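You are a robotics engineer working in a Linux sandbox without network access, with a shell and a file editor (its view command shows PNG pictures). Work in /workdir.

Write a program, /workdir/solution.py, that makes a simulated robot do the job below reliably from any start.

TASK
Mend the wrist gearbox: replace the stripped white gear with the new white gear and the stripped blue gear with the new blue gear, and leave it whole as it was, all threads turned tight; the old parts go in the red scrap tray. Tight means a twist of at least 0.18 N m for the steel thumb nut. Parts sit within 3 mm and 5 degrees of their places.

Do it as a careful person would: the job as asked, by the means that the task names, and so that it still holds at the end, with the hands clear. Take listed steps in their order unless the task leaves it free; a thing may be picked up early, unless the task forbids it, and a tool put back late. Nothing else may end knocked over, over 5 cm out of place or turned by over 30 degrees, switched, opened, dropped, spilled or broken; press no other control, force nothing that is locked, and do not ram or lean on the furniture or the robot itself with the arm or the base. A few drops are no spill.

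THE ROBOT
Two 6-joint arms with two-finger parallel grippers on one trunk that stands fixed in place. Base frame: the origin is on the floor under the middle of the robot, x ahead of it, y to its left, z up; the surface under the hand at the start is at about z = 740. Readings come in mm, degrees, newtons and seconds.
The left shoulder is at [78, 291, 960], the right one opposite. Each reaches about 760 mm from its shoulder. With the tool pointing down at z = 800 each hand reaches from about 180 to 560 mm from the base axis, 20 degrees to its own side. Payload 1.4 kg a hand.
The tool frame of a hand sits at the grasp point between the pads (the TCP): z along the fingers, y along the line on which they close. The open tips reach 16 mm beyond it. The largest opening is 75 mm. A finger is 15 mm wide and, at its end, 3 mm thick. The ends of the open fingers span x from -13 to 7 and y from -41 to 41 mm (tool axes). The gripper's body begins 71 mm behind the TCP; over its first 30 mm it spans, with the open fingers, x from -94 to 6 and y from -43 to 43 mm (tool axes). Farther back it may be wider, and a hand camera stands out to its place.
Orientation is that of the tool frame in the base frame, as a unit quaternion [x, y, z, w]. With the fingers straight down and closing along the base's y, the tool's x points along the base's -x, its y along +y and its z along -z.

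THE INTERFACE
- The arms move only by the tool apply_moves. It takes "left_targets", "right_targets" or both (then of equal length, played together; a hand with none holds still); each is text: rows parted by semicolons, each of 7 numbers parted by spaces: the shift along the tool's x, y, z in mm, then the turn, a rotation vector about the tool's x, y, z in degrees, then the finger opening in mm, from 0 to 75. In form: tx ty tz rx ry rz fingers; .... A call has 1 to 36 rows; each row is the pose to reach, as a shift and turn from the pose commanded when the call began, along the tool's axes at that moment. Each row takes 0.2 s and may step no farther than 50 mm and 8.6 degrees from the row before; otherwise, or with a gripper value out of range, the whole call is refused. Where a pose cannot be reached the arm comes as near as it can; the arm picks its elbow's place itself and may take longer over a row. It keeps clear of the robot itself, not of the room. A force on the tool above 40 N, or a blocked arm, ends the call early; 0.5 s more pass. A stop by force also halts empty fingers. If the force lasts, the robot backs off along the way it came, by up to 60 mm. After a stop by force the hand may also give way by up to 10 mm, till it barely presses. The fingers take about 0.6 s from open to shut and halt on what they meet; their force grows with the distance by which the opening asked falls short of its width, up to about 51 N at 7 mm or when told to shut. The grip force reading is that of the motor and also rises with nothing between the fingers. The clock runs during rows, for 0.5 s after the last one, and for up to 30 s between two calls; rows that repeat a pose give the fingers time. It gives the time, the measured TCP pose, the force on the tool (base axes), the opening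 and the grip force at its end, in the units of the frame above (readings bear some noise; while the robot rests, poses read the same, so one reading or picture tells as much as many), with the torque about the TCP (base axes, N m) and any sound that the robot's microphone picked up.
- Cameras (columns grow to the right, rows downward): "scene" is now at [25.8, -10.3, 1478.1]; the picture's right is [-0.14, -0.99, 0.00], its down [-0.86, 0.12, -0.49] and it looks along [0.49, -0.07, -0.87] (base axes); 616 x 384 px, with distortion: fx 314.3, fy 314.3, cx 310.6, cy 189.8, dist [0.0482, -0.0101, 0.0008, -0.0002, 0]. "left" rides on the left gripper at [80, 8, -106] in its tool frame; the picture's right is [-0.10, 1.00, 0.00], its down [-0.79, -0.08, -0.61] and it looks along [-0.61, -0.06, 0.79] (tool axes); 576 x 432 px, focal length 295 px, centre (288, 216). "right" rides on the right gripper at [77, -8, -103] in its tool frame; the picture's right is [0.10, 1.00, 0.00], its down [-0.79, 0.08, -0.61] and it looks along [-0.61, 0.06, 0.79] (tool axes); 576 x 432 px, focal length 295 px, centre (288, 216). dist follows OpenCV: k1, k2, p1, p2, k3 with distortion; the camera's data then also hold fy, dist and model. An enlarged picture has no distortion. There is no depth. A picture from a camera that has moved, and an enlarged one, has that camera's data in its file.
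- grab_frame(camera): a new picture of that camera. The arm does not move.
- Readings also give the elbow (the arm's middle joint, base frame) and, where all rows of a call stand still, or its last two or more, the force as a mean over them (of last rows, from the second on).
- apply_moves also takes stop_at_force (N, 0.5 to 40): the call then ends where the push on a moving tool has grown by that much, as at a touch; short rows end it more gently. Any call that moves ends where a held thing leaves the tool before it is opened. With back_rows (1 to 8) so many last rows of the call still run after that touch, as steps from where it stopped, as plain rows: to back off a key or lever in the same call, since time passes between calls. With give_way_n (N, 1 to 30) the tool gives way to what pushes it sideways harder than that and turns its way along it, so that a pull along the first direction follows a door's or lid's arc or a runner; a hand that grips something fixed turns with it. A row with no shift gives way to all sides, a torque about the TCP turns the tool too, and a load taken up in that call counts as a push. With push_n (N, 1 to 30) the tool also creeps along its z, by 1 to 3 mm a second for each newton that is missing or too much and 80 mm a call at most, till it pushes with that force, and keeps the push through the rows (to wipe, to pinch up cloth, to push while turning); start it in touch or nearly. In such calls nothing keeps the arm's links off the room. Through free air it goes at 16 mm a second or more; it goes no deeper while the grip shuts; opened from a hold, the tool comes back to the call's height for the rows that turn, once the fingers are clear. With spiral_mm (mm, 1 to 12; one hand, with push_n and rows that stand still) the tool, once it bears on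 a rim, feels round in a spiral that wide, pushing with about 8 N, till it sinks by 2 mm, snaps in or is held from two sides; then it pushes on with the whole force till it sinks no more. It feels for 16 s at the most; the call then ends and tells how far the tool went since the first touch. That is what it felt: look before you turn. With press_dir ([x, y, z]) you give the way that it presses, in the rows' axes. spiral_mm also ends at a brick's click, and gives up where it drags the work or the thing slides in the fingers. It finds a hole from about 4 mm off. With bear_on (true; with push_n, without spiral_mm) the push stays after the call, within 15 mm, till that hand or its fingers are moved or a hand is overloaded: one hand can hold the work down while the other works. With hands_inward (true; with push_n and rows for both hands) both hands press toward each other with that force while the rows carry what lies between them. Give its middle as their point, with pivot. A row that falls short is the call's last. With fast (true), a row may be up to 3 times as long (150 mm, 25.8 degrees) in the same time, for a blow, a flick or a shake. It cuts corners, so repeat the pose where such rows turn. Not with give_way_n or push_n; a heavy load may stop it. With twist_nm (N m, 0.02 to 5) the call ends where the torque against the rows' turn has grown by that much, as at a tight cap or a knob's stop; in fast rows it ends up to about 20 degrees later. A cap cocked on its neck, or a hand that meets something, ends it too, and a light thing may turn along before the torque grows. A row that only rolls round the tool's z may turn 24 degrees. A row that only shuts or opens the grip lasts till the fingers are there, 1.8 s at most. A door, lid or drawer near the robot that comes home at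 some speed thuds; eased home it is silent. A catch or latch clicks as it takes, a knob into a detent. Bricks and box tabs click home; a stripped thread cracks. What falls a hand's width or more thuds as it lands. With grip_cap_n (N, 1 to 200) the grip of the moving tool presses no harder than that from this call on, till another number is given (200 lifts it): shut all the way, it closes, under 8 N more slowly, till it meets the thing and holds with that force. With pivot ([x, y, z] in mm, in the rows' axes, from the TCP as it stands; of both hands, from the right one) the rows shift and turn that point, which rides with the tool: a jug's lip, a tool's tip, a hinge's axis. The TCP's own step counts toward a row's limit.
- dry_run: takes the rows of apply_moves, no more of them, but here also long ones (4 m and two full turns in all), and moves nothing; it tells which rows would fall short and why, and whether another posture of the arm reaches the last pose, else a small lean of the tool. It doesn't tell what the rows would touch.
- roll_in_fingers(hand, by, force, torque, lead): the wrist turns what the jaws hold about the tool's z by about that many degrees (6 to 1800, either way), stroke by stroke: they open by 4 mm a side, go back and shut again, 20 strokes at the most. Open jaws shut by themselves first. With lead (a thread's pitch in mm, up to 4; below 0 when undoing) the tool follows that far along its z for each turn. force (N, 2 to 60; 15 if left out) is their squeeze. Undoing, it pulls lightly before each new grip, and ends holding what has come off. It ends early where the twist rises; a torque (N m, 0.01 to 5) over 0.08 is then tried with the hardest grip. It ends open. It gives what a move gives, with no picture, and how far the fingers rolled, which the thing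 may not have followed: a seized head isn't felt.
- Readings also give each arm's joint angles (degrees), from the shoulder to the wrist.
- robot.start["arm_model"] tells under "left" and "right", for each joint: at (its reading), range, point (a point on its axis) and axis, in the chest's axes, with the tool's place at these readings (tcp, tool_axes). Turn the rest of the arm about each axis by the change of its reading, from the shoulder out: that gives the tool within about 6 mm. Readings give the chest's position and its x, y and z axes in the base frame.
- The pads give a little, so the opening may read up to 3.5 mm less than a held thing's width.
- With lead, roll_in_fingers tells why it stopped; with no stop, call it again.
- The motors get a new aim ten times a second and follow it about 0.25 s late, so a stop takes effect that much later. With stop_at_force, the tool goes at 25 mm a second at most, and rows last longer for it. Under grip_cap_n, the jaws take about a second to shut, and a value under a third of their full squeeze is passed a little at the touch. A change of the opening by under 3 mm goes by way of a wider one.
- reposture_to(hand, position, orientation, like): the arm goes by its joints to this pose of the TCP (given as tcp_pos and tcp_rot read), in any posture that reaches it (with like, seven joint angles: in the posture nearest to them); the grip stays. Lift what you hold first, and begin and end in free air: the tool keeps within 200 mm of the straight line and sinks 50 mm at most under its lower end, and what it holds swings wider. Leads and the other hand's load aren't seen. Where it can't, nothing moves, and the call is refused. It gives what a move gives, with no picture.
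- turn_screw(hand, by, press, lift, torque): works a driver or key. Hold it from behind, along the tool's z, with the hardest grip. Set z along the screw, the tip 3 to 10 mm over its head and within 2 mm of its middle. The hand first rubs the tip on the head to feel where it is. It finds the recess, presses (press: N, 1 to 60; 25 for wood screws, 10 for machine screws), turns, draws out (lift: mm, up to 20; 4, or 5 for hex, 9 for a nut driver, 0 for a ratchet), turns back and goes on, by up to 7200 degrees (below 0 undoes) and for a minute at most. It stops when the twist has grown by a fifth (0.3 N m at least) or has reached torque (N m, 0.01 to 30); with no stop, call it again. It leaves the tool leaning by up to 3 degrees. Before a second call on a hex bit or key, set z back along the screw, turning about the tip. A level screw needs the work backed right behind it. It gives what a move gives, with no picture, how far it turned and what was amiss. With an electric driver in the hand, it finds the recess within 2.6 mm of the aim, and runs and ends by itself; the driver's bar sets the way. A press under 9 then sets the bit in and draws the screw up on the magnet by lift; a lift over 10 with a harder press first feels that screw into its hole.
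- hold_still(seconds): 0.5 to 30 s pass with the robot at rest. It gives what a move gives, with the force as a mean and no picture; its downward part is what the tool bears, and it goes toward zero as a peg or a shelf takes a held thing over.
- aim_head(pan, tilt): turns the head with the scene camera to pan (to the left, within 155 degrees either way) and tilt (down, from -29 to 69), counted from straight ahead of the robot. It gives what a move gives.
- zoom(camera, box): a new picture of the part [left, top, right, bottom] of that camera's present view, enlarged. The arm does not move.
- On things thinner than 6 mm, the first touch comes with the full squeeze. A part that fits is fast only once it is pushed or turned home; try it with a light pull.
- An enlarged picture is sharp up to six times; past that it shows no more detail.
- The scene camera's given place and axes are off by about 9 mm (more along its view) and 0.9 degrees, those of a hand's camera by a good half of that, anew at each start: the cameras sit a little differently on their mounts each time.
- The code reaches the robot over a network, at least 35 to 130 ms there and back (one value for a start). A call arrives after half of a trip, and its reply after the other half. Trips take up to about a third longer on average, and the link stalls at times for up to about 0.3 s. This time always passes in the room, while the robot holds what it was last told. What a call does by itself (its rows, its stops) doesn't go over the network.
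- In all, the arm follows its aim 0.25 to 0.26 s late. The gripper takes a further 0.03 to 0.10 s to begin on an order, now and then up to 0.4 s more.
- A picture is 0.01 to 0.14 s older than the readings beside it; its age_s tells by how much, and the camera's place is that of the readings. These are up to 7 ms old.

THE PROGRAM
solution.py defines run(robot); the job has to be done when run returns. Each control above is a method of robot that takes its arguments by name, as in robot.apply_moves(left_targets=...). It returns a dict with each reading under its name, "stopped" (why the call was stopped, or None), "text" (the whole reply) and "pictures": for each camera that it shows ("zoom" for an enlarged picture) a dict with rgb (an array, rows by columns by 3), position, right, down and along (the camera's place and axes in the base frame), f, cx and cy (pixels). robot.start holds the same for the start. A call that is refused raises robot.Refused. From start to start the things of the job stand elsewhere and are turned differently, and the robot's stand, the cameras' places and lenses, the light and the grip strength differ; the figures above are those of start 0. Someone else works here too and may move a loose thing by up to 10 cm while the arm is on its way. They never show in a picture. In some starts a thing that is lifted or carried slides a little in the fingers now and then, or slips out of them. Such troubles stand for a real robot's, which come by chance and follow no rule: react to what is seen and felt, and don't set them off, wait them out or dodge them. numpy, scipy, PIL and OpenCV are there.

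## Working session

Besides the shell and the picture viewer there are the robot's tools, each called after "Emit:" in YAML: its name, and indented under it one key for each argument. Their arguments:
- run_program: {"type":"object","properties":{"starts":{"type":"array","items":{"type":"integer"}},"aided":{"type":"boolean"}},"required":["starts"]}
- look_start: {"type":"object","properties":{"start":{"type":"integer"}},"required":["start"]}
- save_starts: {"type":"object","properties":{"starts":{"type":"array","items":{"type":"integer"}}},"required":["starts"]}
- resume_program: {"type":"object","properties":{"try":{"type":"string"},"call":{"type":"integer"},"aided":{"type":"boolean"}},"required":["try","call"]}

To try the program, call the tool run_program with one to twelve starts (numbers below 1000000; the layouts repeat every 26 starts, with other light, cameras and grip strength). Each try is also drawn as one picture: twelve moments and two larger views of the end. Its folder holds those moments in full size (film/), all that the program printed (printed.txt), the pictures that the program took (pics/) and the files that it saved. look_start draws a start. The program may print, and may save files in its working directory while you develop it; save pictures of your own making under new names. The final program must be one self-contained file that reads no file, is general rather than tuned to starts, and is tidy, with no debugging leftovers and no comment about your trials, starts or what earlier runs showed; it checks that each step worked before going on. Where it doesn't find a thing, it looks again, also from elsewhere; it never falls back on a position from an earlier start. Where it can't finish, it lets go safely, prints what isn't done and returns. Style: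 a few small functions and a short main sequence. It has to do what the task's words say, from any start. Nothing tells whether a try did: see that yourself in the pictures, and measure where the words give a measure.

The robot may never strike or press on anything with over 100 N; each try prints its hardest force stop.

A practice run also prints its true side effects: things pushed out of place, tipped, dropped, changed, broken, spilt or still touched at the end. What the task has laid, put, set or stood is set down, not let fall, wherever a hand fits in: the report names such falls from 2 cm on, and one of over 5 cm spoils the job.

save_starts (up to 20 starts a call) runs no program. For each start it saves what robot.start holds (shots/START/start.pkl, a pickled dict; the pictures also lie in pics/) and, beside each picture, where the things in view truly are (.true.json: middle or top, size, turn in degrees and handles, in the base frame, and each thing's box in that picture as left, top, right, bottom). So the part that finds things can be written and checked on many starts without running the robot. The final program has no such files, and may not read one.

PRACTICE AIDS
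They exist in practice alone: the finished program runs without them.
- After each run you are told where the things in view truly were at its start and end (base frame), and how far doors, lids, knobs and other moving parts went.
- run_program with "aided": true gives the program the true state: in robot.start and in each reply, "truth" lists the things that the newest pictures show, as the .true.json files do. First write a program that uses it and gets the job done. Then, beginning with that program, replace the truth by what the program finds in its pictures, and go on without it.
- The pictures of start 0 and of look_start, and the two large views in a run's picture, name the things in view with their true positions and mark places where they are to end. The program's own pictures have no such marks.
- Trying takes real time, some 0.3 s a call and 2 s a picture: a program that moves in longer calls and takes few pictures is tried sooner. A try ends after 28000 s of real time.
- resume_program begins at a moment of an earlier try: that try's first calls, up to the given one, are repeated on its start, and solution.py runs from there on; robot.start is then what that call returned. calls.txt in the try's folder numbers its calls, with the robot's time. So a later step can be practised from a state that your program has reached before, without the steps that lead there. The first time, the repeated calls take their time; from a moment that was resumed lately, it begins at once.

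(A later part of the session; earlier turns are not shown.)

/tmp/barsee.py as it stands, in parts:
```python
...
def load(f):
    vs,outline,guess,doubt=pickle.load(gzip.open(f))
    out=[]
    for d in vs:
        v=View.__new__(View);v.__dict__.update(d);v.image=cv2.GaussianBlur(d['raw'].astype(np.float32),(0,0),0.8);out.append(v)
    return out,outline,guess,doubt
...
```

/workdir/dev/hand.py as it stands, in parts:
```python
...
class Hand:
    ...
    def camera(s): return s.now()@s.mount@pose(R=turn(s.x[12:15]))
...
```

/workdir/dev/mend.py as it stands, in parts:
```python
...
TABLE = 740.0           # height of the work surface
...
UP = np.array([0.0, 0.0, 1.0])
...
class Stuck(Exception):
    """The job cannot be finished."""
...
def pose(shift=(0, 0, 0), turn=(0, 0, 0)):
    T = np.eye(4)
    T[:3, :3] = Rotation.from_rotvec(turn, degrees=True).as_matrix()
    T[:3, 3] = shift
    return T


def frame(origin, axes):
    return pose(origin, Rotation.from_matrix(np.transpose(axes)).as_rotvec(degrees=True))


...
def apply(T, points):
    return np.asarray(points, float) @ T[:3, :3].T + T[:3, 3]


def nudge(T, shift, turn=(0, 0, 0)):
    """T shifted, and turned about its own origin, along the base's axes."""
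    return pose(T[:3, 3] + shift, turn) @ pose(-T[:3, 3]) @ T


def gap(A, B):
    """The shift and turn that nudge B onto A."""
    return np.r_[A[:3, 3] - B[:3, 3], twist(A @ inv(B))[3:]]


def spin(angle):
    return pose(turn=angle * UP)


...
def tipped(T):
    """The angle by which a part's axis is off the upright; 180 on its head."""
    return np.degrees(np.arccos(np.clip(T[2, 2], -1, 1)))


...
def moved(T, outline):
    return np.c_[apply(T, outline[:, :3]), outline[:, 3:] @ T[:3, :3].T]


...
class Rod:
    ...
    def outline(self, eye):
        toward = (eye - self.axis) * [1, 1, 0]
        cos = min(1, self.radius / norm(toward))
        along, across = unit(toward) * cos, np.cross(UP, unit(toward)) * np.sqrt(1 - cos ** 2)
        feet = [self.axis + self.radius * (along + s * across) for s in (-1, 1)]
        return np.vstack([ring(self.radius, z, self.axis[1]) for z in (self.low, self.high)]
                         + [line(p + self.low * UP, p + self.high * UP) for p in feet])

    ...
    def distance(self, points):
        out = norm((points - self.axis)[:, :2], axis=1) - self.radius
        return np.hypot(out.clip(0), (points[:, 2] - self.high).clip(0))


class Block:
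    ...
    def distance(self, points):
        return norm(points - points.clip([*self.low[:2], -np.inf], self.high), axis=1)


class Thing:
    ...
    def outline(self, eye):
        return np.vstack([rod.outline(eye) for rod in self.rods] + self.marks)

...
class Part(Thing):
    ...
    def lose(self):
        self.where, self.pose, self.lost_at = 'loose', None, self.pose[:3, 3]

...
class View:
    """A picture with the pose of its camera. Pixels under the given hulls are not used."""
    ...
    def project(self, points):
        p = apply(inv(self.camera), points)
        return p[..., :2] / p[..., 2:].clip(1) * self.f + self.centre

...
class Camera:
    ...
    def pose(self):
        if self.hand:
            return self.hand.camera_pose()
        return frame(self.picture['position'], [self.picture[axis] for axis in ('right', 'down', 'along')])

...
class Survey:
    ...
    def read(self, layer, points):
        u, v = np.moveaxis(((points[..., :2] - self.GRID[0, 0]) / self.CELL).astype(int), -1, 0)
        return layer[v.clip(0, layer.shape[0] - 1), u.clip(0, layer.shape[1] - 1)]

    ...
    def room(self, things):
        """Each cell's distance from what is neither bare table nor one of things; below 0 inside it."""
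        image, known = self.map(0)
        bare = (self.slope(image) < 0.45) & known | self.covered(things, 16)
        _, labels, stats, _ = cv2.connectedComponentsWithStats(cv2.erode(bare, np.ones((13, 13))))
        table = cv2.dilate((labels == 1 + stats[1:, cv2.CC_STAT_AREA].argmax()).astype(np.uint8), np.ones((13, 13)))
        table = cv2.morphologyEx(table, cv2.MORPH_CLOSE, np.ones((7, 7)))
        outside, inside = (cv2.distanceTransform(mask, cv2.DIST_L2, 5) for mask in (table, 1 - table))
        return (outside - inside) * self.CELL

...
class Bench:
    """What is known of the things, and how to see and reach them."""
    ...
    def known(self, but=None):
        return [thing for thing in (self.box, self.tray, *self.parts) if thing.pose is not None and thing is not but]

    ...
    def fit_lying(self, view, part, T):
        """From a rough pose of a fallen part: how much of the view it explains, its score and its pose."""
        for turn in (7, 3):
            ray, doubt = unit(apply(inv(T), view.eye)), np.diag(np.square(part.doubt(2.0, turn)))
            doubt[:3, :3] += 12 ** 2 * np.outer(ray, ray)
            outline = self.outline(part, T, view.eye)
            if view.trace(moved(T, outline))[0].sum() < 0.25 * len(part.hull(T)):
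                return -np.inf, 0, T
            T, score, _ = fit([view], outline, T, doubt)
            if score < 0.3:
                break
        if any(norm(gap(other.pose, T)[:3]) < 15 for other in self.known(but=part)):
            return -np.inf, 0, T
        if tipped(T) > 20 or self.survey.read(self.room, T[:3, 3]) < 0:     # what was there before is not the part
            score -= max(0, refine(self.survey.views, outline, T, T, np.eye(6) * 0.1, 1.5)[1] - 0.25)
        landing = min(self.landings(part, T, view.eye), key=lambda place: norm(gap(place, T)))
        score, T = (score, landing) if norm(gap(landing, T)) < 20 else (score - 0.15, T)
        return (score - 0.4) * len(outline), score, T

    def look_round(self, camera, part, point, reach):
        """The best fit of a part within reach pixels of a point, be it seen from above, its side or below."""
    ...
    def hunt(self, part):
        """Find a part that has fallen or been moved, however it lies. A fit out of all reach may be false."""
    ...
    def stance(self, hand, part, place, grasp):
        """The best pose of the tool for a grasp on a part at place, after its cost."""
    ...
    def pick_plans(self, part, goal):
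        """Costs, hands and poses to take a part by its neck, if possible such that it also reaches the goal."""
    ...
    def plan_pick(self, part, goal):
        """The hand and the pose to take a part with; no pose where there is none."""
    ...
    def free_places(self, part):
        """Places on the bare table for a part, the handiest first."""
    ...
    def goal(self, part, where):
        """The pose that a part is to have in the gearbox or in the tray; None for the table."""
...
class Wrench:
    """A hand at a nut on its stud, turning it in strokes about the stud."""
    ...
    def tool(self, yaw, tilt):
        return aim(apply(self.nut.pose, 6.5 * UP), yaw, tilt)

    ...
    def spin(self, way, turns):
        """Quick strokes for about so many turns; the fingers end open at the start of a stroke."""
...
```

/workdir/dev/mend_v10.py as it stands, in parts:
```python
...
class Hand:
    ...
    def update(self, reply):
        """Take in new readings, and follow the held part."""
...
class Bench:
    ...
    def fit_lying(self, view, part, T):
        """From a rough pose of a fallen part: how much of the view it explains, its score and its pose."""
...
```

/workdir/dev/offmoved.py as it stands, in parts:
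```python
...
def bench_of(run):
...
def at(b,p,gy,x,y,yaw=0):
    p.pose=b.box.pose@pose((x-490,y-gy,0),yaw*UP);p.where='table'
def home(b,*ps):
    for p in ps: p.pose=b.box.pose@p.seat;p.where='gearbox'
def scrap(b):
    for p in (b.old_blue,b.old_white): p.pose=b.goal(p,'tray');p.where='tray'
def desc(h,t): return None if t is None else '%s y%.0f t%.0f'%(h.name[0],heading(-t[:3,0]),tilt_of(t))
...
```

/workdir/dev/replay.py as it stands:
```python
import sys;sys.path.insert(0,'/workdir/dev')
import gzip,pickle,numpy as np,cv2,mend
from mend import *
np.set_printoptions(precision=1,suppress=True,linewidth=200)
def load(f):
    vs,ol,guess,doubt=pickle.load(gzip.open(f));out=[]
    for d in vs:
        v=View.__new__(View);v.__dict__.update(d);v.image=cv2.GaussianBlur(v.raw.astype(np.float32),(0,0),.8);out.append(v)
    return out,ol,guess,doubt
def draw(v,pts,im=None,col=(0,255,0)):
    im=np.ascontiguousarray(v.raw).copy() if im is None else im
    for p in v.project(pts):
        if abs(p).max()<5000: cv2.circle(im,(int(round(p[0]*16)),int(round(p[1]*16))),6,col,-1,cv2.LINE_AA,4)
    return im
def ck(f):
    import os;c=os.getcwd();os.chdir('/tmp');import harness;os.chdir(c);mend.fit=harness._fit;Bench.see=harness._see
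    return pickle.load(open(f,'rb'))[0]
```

View /workdir/dev/t.png

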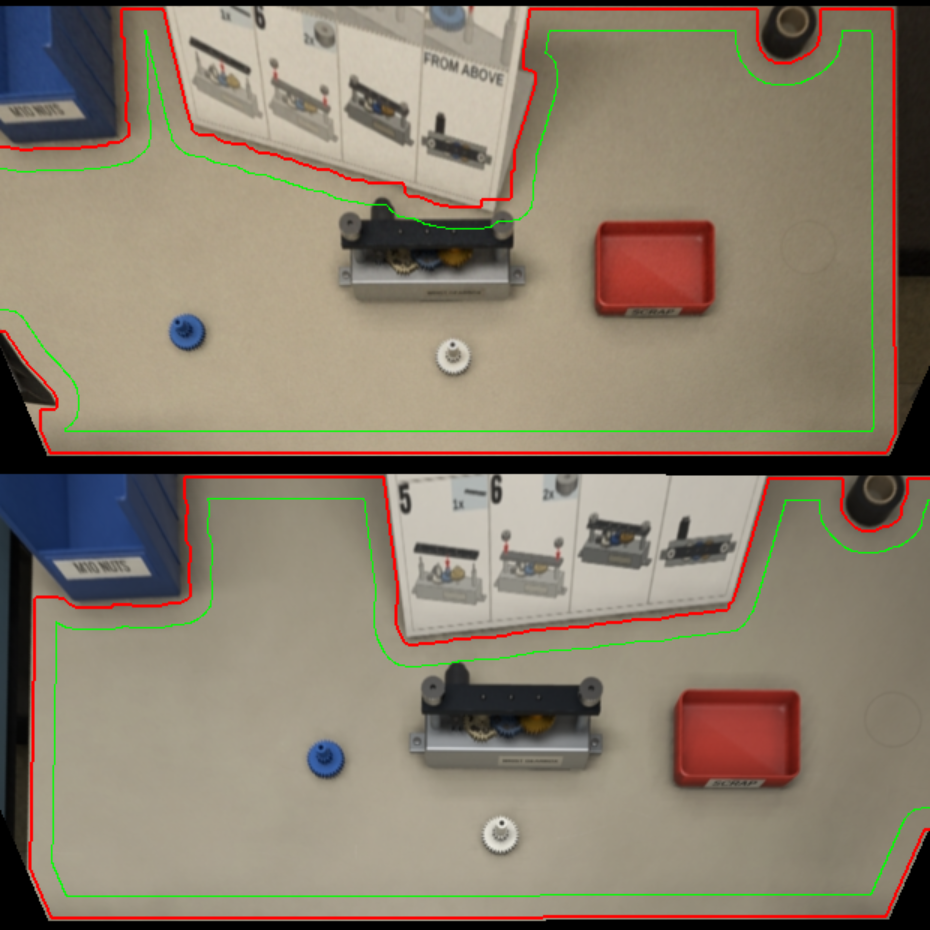

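View /workdir/dev/t2.png

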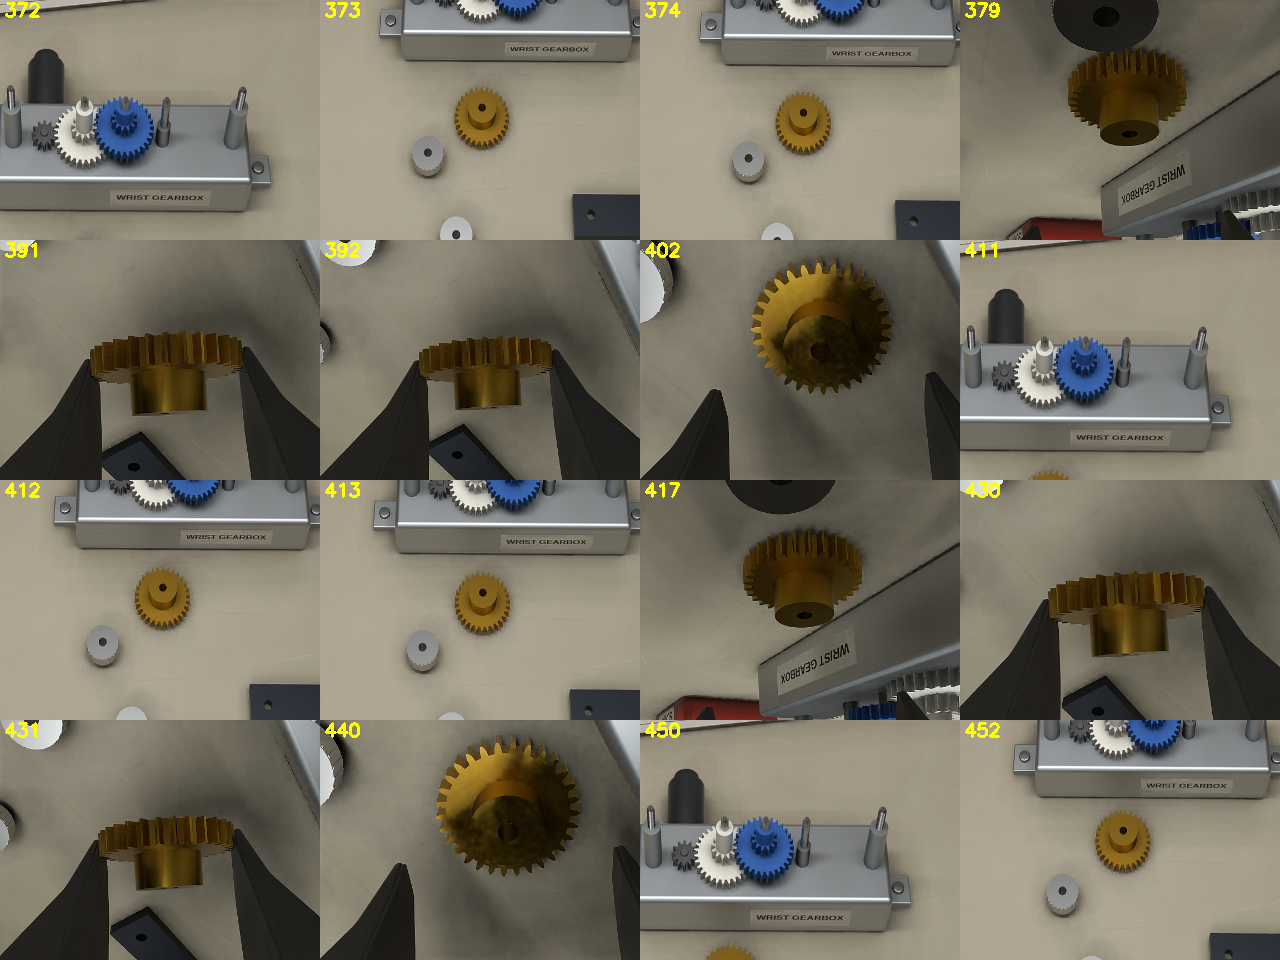

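```bash
cd /workdir && cat > dev/offmoved2.py <<'E'
import sys;sys.path.insert(0,'/workdir/dev')
from offmoved import *
b=bench_of('056_start2316');scrap(b);home(b,b.new_white,b.new_blue)
at(b,b.nuts[0],-50,376,26);at(b,b.nuts[1],-50,316,2);at(b,b.bar,-50,334,-197);at(b,b.brass,-50,409,-30)
d='/workdir/runs/056_start2316/pics/'
scenes=sorted(int(os.path.basename(f)[:3]) for f in glob.glob(d+'*_scene.json'));print(scenes)
g=b.goal(b.brass,'gearbox')
for s in scenes[2:5]:
    files=iter(sorted(f for f in glob.glob(d+'*.json') if int(os.path.basename(f)[:3])>=s))
    class Old:
        def aim_head(s,**k): pass
        def zoom(s,camera,box=None):
            f=next(files);p=json.load(open(f));p['rgb']=np.array(Image.open(f[:-5]+'.png').convert('RGB'));return {'pictures':{'zoom':p,'scene':p}}
        grab_frame=zoom
    b.robot=b.head.robot=Old();b.brass.lose();b.hunt(b.brass);p=b.brass
    print(s,p.where,apply(inv(b.box.pose),p.pose[:3,3])+(490,-50,0),'tip',tipped(p.pose),p.width,[('%.0f'%c,desc(h,t)) for c,h,t in b.pick_plans(p,g)],desc(*b.plan_pick(p,g)))
for x in(405,410,415,420,425,430):
    at(b,b.brass,-50,x,-35);print(x,desc(*b.plan_pick(b.brass,g)),b.brass.width)
E
time python dev/offmoved2.py
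```

```text
[0, 7, 331, 369, 408, 447, 489, 526, 563, 600, 636, 678, 720, 757, 794, 836, 872]
331 loose [369. -52.  20.] tip 179.13789426022808 46.5 [('inf', None), ('inf', None), ('inf', None), ('inf', None), ('inf', None), ('inf', None), ('inf', None), ('inf', None), ('inf', None), ('inf', None), ('inf', None), ('inf', None), ('inf', None), ('inf', None), ('inf', None), ('inf', None), ('inf', None), ('inf', None)] l y-70 t48
369 loose [401. -18.  20.] tip 178.88788841439109 46.5 [('inf', None), ('inf', None), ('inf', None), ('inf', None), ('inf', None), ('inf', None), ('inf', None), ('inf', None), ('inf', None), ('inf', None), ('inf', None), ('inf', None), ('inf', None), ('inf', None), ('inf', None), ('inf', None), ('inf', None), ('inf', None)] l y-56 t48
408 loose [408. -23.  20.] tip 178.88993839051614 46.5 [('inf', None), ('inf', None), ('inf', None), ('inf', None), ('inf', None), ('inf', None), ('inf', None), ('inf', None), ('inf', None), ('inf', None), ('inf', None), ('inf', None), ('inf', None), ('inf', None), ('inf', None), ('inf', None), ('inf', None), ('inf', None)] l y-53 t47
405 r y22 t22 23
410 r y22 t22 23
415 r y22 t22 23
420 r y21 t22 23
425 r y21 t22 23
430 r y20 t22 23
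real	1m23.160s
user	1m30.473s
sys	0m0.592s
```

```bash
cd /workdir && cat > dev/offmoved3.py <<'E'
import sys;sys.path.insert(0,'/workdir/dev')
from offmoved import *
b=bench_of('056_start2316');scrap(b);home(b,b.new_white,b.new_blue)
at(b,b.nuts[0],-50,376,26);at(b,b.nuts[1],-50,316,2);at(b,b.bar,-50,334,-197);at(b,b.brass,-50,409,-30)
b.brass.lose();b.robot=b.head.robot=None
for h in b.hands: h.robot=h.camera.robot=None
pickle.dump(b,open('/tmp/b2316.pkl','wb'))
d='/workdir/runs/056_start2316/pics/'
def view(n):
    f=d+'%03d_zoom.json'%n;p=json.load(open(f));p['rgb']=np.array(Image.open(f[:-5]+'.png').convert('RGB'))
    v=View(p,frame(p['position'],[p[a] for a in('right','down','along')]));v.raw=p['rgb'];return v
_fl=Bench.fit_lying
ims=[]
def fl(b,v,part,T):
    r=_fl(b,v,part,T);print('   from tip %d z %d -> %.0f %.2f tip %d'%(tipped(T),T[2,3]-TABLE,r[0],r[1],tipped(r[2])),r[2][:3,3],len(b.outline(part,r[2],v.eye)))
    if r[1]>.45 and len(ims)<6:
        im=cv2.resize(v.raw[...,::-1].copy(),None,fx=2,fy=2);ol=moved(r[2],b.outline(part,r[2],v.eye))
        for p in v.project(ol[:,:3]): cv2.circle(im,(int(p[0]*2+1),int(p[1]*2+1)),1,(0,255,0),-1)
        c=(v.project(r[2][:3,3])*2).astype(int);im=im[c[1]-150:c[1]+150,c[0]-150:c[0]+150].copy();cv2.putText(im,'%.2f %d'%(r[1],tipped(r[2])),(4,16),0,.6,(0,255,255),2);ims.append(im)
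    return r
Bench.fit_lying=fl
class C:
    def zoom(s,*a): return V
for n in(374,413):
    V=view(n);pt=V.eye+(V.camera[:3,:3]@np.r_[(V.size/2-V.centre)/V.f,1])*1
    ray=pt-V.eye;pt=V.eye+ray*(TABLE+10-V.eye[2])/ray[2];print(n,pt)
    b.look_round(C(),b.brass,pt,15)
cv2.imwrite('dev/t.png',cv2.resize(np.hstack(ims),None,fx=1.2,fy=1.2))
E
time python dev/offmoved3.py
```

```text
374 [402. -20. 750.]
   from tip 0 z 0 -> 74 0.62 tip 0 [393. -22. 759.] 332
   from tip 13 z 5 -> 74 0.62 tip 0 [394. -22. 759.] 332
   from tip 64 z 20 -> 5 0.41 tip 64 [385. -22. 761.] 409
   from tip 115 z 24 -> -17 0.35 tip 116 [411. -23. 764.] 369
   from tip 114 z 24 -> -40 0.29 tip 116 [413. -20. 764.] 364
   from tip 132 z 22 -> 41 0.57 tip 125 [395. -22. 763.] 246
   from tip 164 z 22 -> 87 0.75 tip 178 [397. -22. 760.] 246
   from tip 152 z 23 -> 21 0.48 tip 154 [393. -22. 763.] 282
413 [409. -25. 750.]
   from tip 0 z 0 -> 70 0.61 tip 1 [400. -27. 759.] 333
   from tip 8 z 3 -> 70 0.61 tip 1 [400. -27. 759.] 333
   from tip 64 z 20 -> -73 0.23 tip 63 [403. -27. 739.] 419
   from tip 65 z 21 -> -11 0.37 tip 63 [392. -24. 761.] 410
   from tip 114 z 24 -> -27 0.32 tip 116 [418. -25. 764.] 365
   from tip 127 z 23 -> 41 0.57 tip 124 [402. -27. 764.] 245
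   from tip 152 z 23 -> 19 0.47 tip 157 [400. -27. 763.] 282
   from tip 174 z 21 -> 85 0.74 tip 178 [404. -27. 760.] 246
real	0m22.008s
user	0m22.847s
sys	0m0.403s
```

View /workdir/dev/t.png

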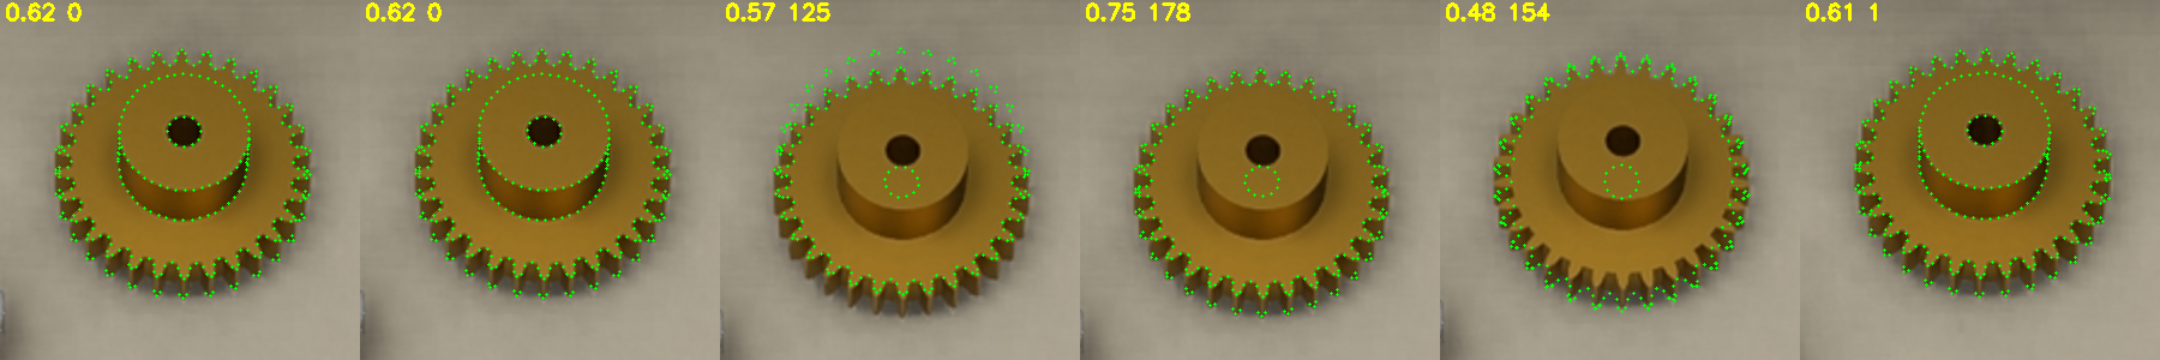

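```bash
cd /workdir && python - <<'E'
s=open('dev/mend.py').read()
a="""        table = cv2.morphologyEx(table, cv2.MORPH_CLOSE, np.ones((7, 7)))
"""
b=a+"""        table[:, :15] = table[:, 15:16]         # the near edge of the map is no obstacle
"""
assert s.count(a)==1;s=s.replace(a,b)
a="""        score, T = (score, landing) if norm(gap(landing, T)) < 20 else (score - 0.15, T)
"""
b="""        leeway = max(20, 0.045 * norm(T[:3, 3] - view.eye))     # the farther off, the less sure the distance
        score, T = (score, landing) if norm(gap(landing, T)) < leeway else (score - 0.15, T)
"""
assert s.count(a)==1;s=s.replace(a,b)
open('dev/mend.py','w').write(s)
E
cat > dev/offmc.py <<'E'
import sys;sys.path.insert(0,'/workdir/dev')
from offmoved import *
import re
run=sys.argv[1];gy=int(sys.argv[2]);b=bench_of(run);rng=np.random.default_rng(1);t0=time.time()
def use(h):
    for o in b.hands: o.parked=o is not h
def aside(h,p,g):
    for rank,place in enumerate(b.free_places(p)):
        c,t=b.stance(h,p,place,g)
        if c<20+rank/2: p.pose=t@inv(g);p.where='table';return
    raise Stuck('no room')
for n in b.nuts:
    w=Wrench(b,n);use(w.hand);aside(w.hand,n,inv(n.pose)@w.tool(w.yaws[0],w.tilt))
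for p in(b.bar,b.brass):
    h,t=b.plan_pick(p,None);use(h);aside(h,p,inv(p.pose)@t)
scrap(b)
for p in(b.new_white,b.new_blue,b.brass,b.bar,*b.nuts):
    P=p.pose;bad=[];n=0;tot=40 if p is b.bar else 10
    while n<tot:
        r,a=rng.uniform(50,100),rng.uniform(0,360)
        p.pose=nudge(P,apply(spin(a),(r,0,0)),rng.uniform(-15,15)*UP);p.where='table'
        rim=apply(p.pose,p.top[::2,:3]*[1,1,0])
        if rim[:,0].min()<232 or min(t.distance(rim).min() for t in b.known(but=p))<5 or b.survey.read(b.room,rim).min()<0: continue
        n+=1;h,t=b.plan_pick(p,b.goal(p,'gearbox'))
        if t is None: bad.append(('NONE',p.pose[:2,3]))
        elif p.where=='loose': bad.append(('rim',p.pose[:2,3]))
    print(run,p.name,P[:2,3],'bad',len(bad),'of',tot,bad,'%.0fs'%(time.time()-t0),flush=True);home(b,p)
E
(OMP_NUM_THREADS=1 timeout 150 python dev/offmc.py 056_start2117 50 > /tmp/mc1.txt 2>&1 &) ; OMP_NUM_THREADS=1 python dev/offmoved3.py | grep -E "tip (0|1|178) |^[0-9]"; OMP_NUM_THREADS=1 python dev/offmoved.py | head -5; OMP_NUM_THREADS=1 timeout 90 python dev/offmc.py 056_start2174 -150; cat /tmp/mc1.txt
```

```text
374 [402. -20. 750.]
   from tip 0 z 0 -> 124 0.77 tip 0 [403. -23. 740.] 332
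   from tip 13 z 5 -> 124 0.77 tip 0 [403. -23. 740.] 332
   from tip 164 z 22 -> 87 0.75 tip 178 [397. -22. 760.] 246
413 [409. -25. 750.]
   from tip 0 z 0 -> 120 0.76 tip 1 [410. -27. 740.] 333
   from tip 8 z 3 -> 120 0.76 tip 1 [410. -27. 740.] 333
   from tip 174 z 21 -> 85 0.74 tip 178 [404. -27. 760.] 246
[489.  43. 740.]
bar [253. -62. 740.] 340.26978 l y-89 t22
left -90 [(22, np.float64(7.0), True), (34, np.float64(7.0), True), (46, np.float64(7.0), True), (57, inf, True)]
left 90 [(22, np.float64(20.0), False), (34, np.float64(20.0), False), (46, np.float64(20.0), False), (57, inf, False)]
right -90 [(22, np.float64(19.0), False), (34, np.float64(19.0), False), (46, np.float64(19.0), False), (57, inf, False)]
056_start2117 new white gear [381.  14.] bad 0 of 10 [] 9s
056_start2117 new blue gear [414. 367.] bad 0 of 10 [] 21s
056_start2117 brass gear [400. -60.] bad 0 of 10 [] 24s
056_start2117 bearing bar [ 310. -100.] bad 0 of 40 [] 44s
056_start2117 left thumb nut [385.  80.] bad 0 of 10 [] 54s
056_start2117 right thumb nut [325.  60.] bad 0 of 10 [] 58s
```

```bash
cd /workdir && cat dev/regress.py | head -50; ls runs/*/ov/*.hunt.gz 2>/dev/null | wc -l
```

```text
import sys,glob,re,time;sys.path.insert(0,'/workdir/dev')
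from replay import *
import mend_v2 as old
for d in sys.argv[1:]:
    kinds={}
    for l in open(d+'/log.txt'):
        w=l.split()
        if len(w)>4 and w[2] in('see','orient','mount'): kinds[int(w[0])]=re.sub(r' \d.*','',' '.join(w[2:8])).replace('left','hand').replace('right','hand').replace('stripped ','').replace('new ','')
    for f in sorted(glob.glob(d+'/ov/*.pkl.gz')):
        n=int(f[-11:-7]);vs,ol,g,db=load(f)
        A,a,_=old.fit(vs,ol,g,db);B,b,_=mend.fit(vs,ol,g,db);e=gap(A,B)
        print('%s|%s|%d|%.2f|%.2f|%.1f|%.1f'%(kinds.get(n,'?'),d[-7:],n,a,b,norm(e[:3]),norm(e[3:5])),flush=True)
186
```

```bash
cd /workdir && cat > dev/offleeway.py <<'E'
import sys,glob,re,time,gzip,pickle;sys.path.insert(0,'/workdir/dev')
from replay import *
import os;os.chdir('/tmp');import harness;os.chdir('/workdir');mend.fit=harness._fit;Bench.see=harness._see;Bench.look_round=harness._lr
import mend_v10 as old
fs=sorted(glob.glob('runs/*/ov/*.hunt.gz'))[::-1];k=int(sys.argv[1]);seen=set();todo=[]
for f in fs:
    n=int(f[-12:-8])
    if (f[:-12],n-1) not in seen and (f[:-12],n+1) not in seen: todo.append(f)
    seen.add((f[:-12],n))
new=Bench.fit_lying
for f in todo[k::2]:
    try:
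        b,cam,name,point,d=pickle.load(gzip.open(f))
        if cam!='scene': continue
        v=View.__new__(View);v.__dict__.update(d);v.image=cv2.GaussianBlur(v.raw.astype(np.float32),(0,0),.8)
        part=next(p for p in b.parts if p.name==name);olds=[]
        def fl(s,view,part,T):
            r=new(s,view,part,T)
            if r[1]>.38:
                o=old.Bench.fit_lying(s,view,part,T);olds.append(o)
            return r
        Bench.fit_lying=fl
        class C:
            def zoom(s,*a): return v
        r=b.look_round(C(),part,point,30);o=max(olds,key=first,default=(0,0,np.eye(4)))
        print(f[5:20],name[:12],'old %.2f tip %d'%(o[1],tipped(o[2])),'new %.2f tip %d'%(r[1],tipped(r[2])),'DIFF' if abs(o[1]-r[1])>.02 else '',flush=True)
    except Exception as e: print(f[5:20],'err',repr(e)[:60],flush=True)
E
for k in 0 1; do OMP_NUM_THREADS=1 timeout 130 python dev/offleeway.py $k > /tmp/lw$k.txt 2>&1 & done; wait; cat /tmp/lw0.txt /tmp/lw1.txt
```

```text
055_start1683/o left thumb n old 0.64 tip 89 new 0.64 tip 89 
053_start1516/o right thumb  old 0.72 tip 2 new 0.72 tip 2 
052_start1683/o left thumb n old 0.74 tip 2 new 0.74 tip 2 
051_start1683/o left thumb n old 0.78 tip 1 new 0.78 tip 1 
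051_start1683/o left thumb n old 0.00 tip 0 new 0.31 tip 119 DIFF
051_start1683/o left thumb n old 0.42 tip 28 new 0.42 tip 28 
055_start1683/o left thumb n old 0.49 tip 72 new 0.49 tip 72 
053_start1516/o right thumb  old 0.63 tip 89 new 0.63 tip 89 
052_start1683/o left thumb n old 0.46 tip 104 new 0.48 tip 107 DIFF
051_start1683/o left thumb n old 0.46 tip 47 new 0.46 tip 47 
051_start1683/o left thumb n old 0.48 tip 105 new 0.48 tip 105 
051_start1683/o left thumb n old 0.41 tip 151 new 0.41 tip 151 
```

```bash
cd /workdir && cp dev/mend.py dev/mend_v11.py && cp dev/mend.py solution.py && diff dev/mend_v10.py solution.py; python -c "import ast;ast.parse(open('solution.py').read());print('ok')"
```

```text
527a528
>         table[:, :15] = table[:, 15:16]         # the near edge of the map is no obstacle
933c934,935
<         score, T = (score, landing) if norm(gap(landing, T)) < 20 else (score - 0.15, T)
---
>         leeway = max(20, 0.045 * norm(T[:3, 3] - view.eye))     # the farther off, the less sure the distance
>         score, T = (score, landing) if norm(gap(landing, T)) < leeway else (score - 0.15, T)
ok
```

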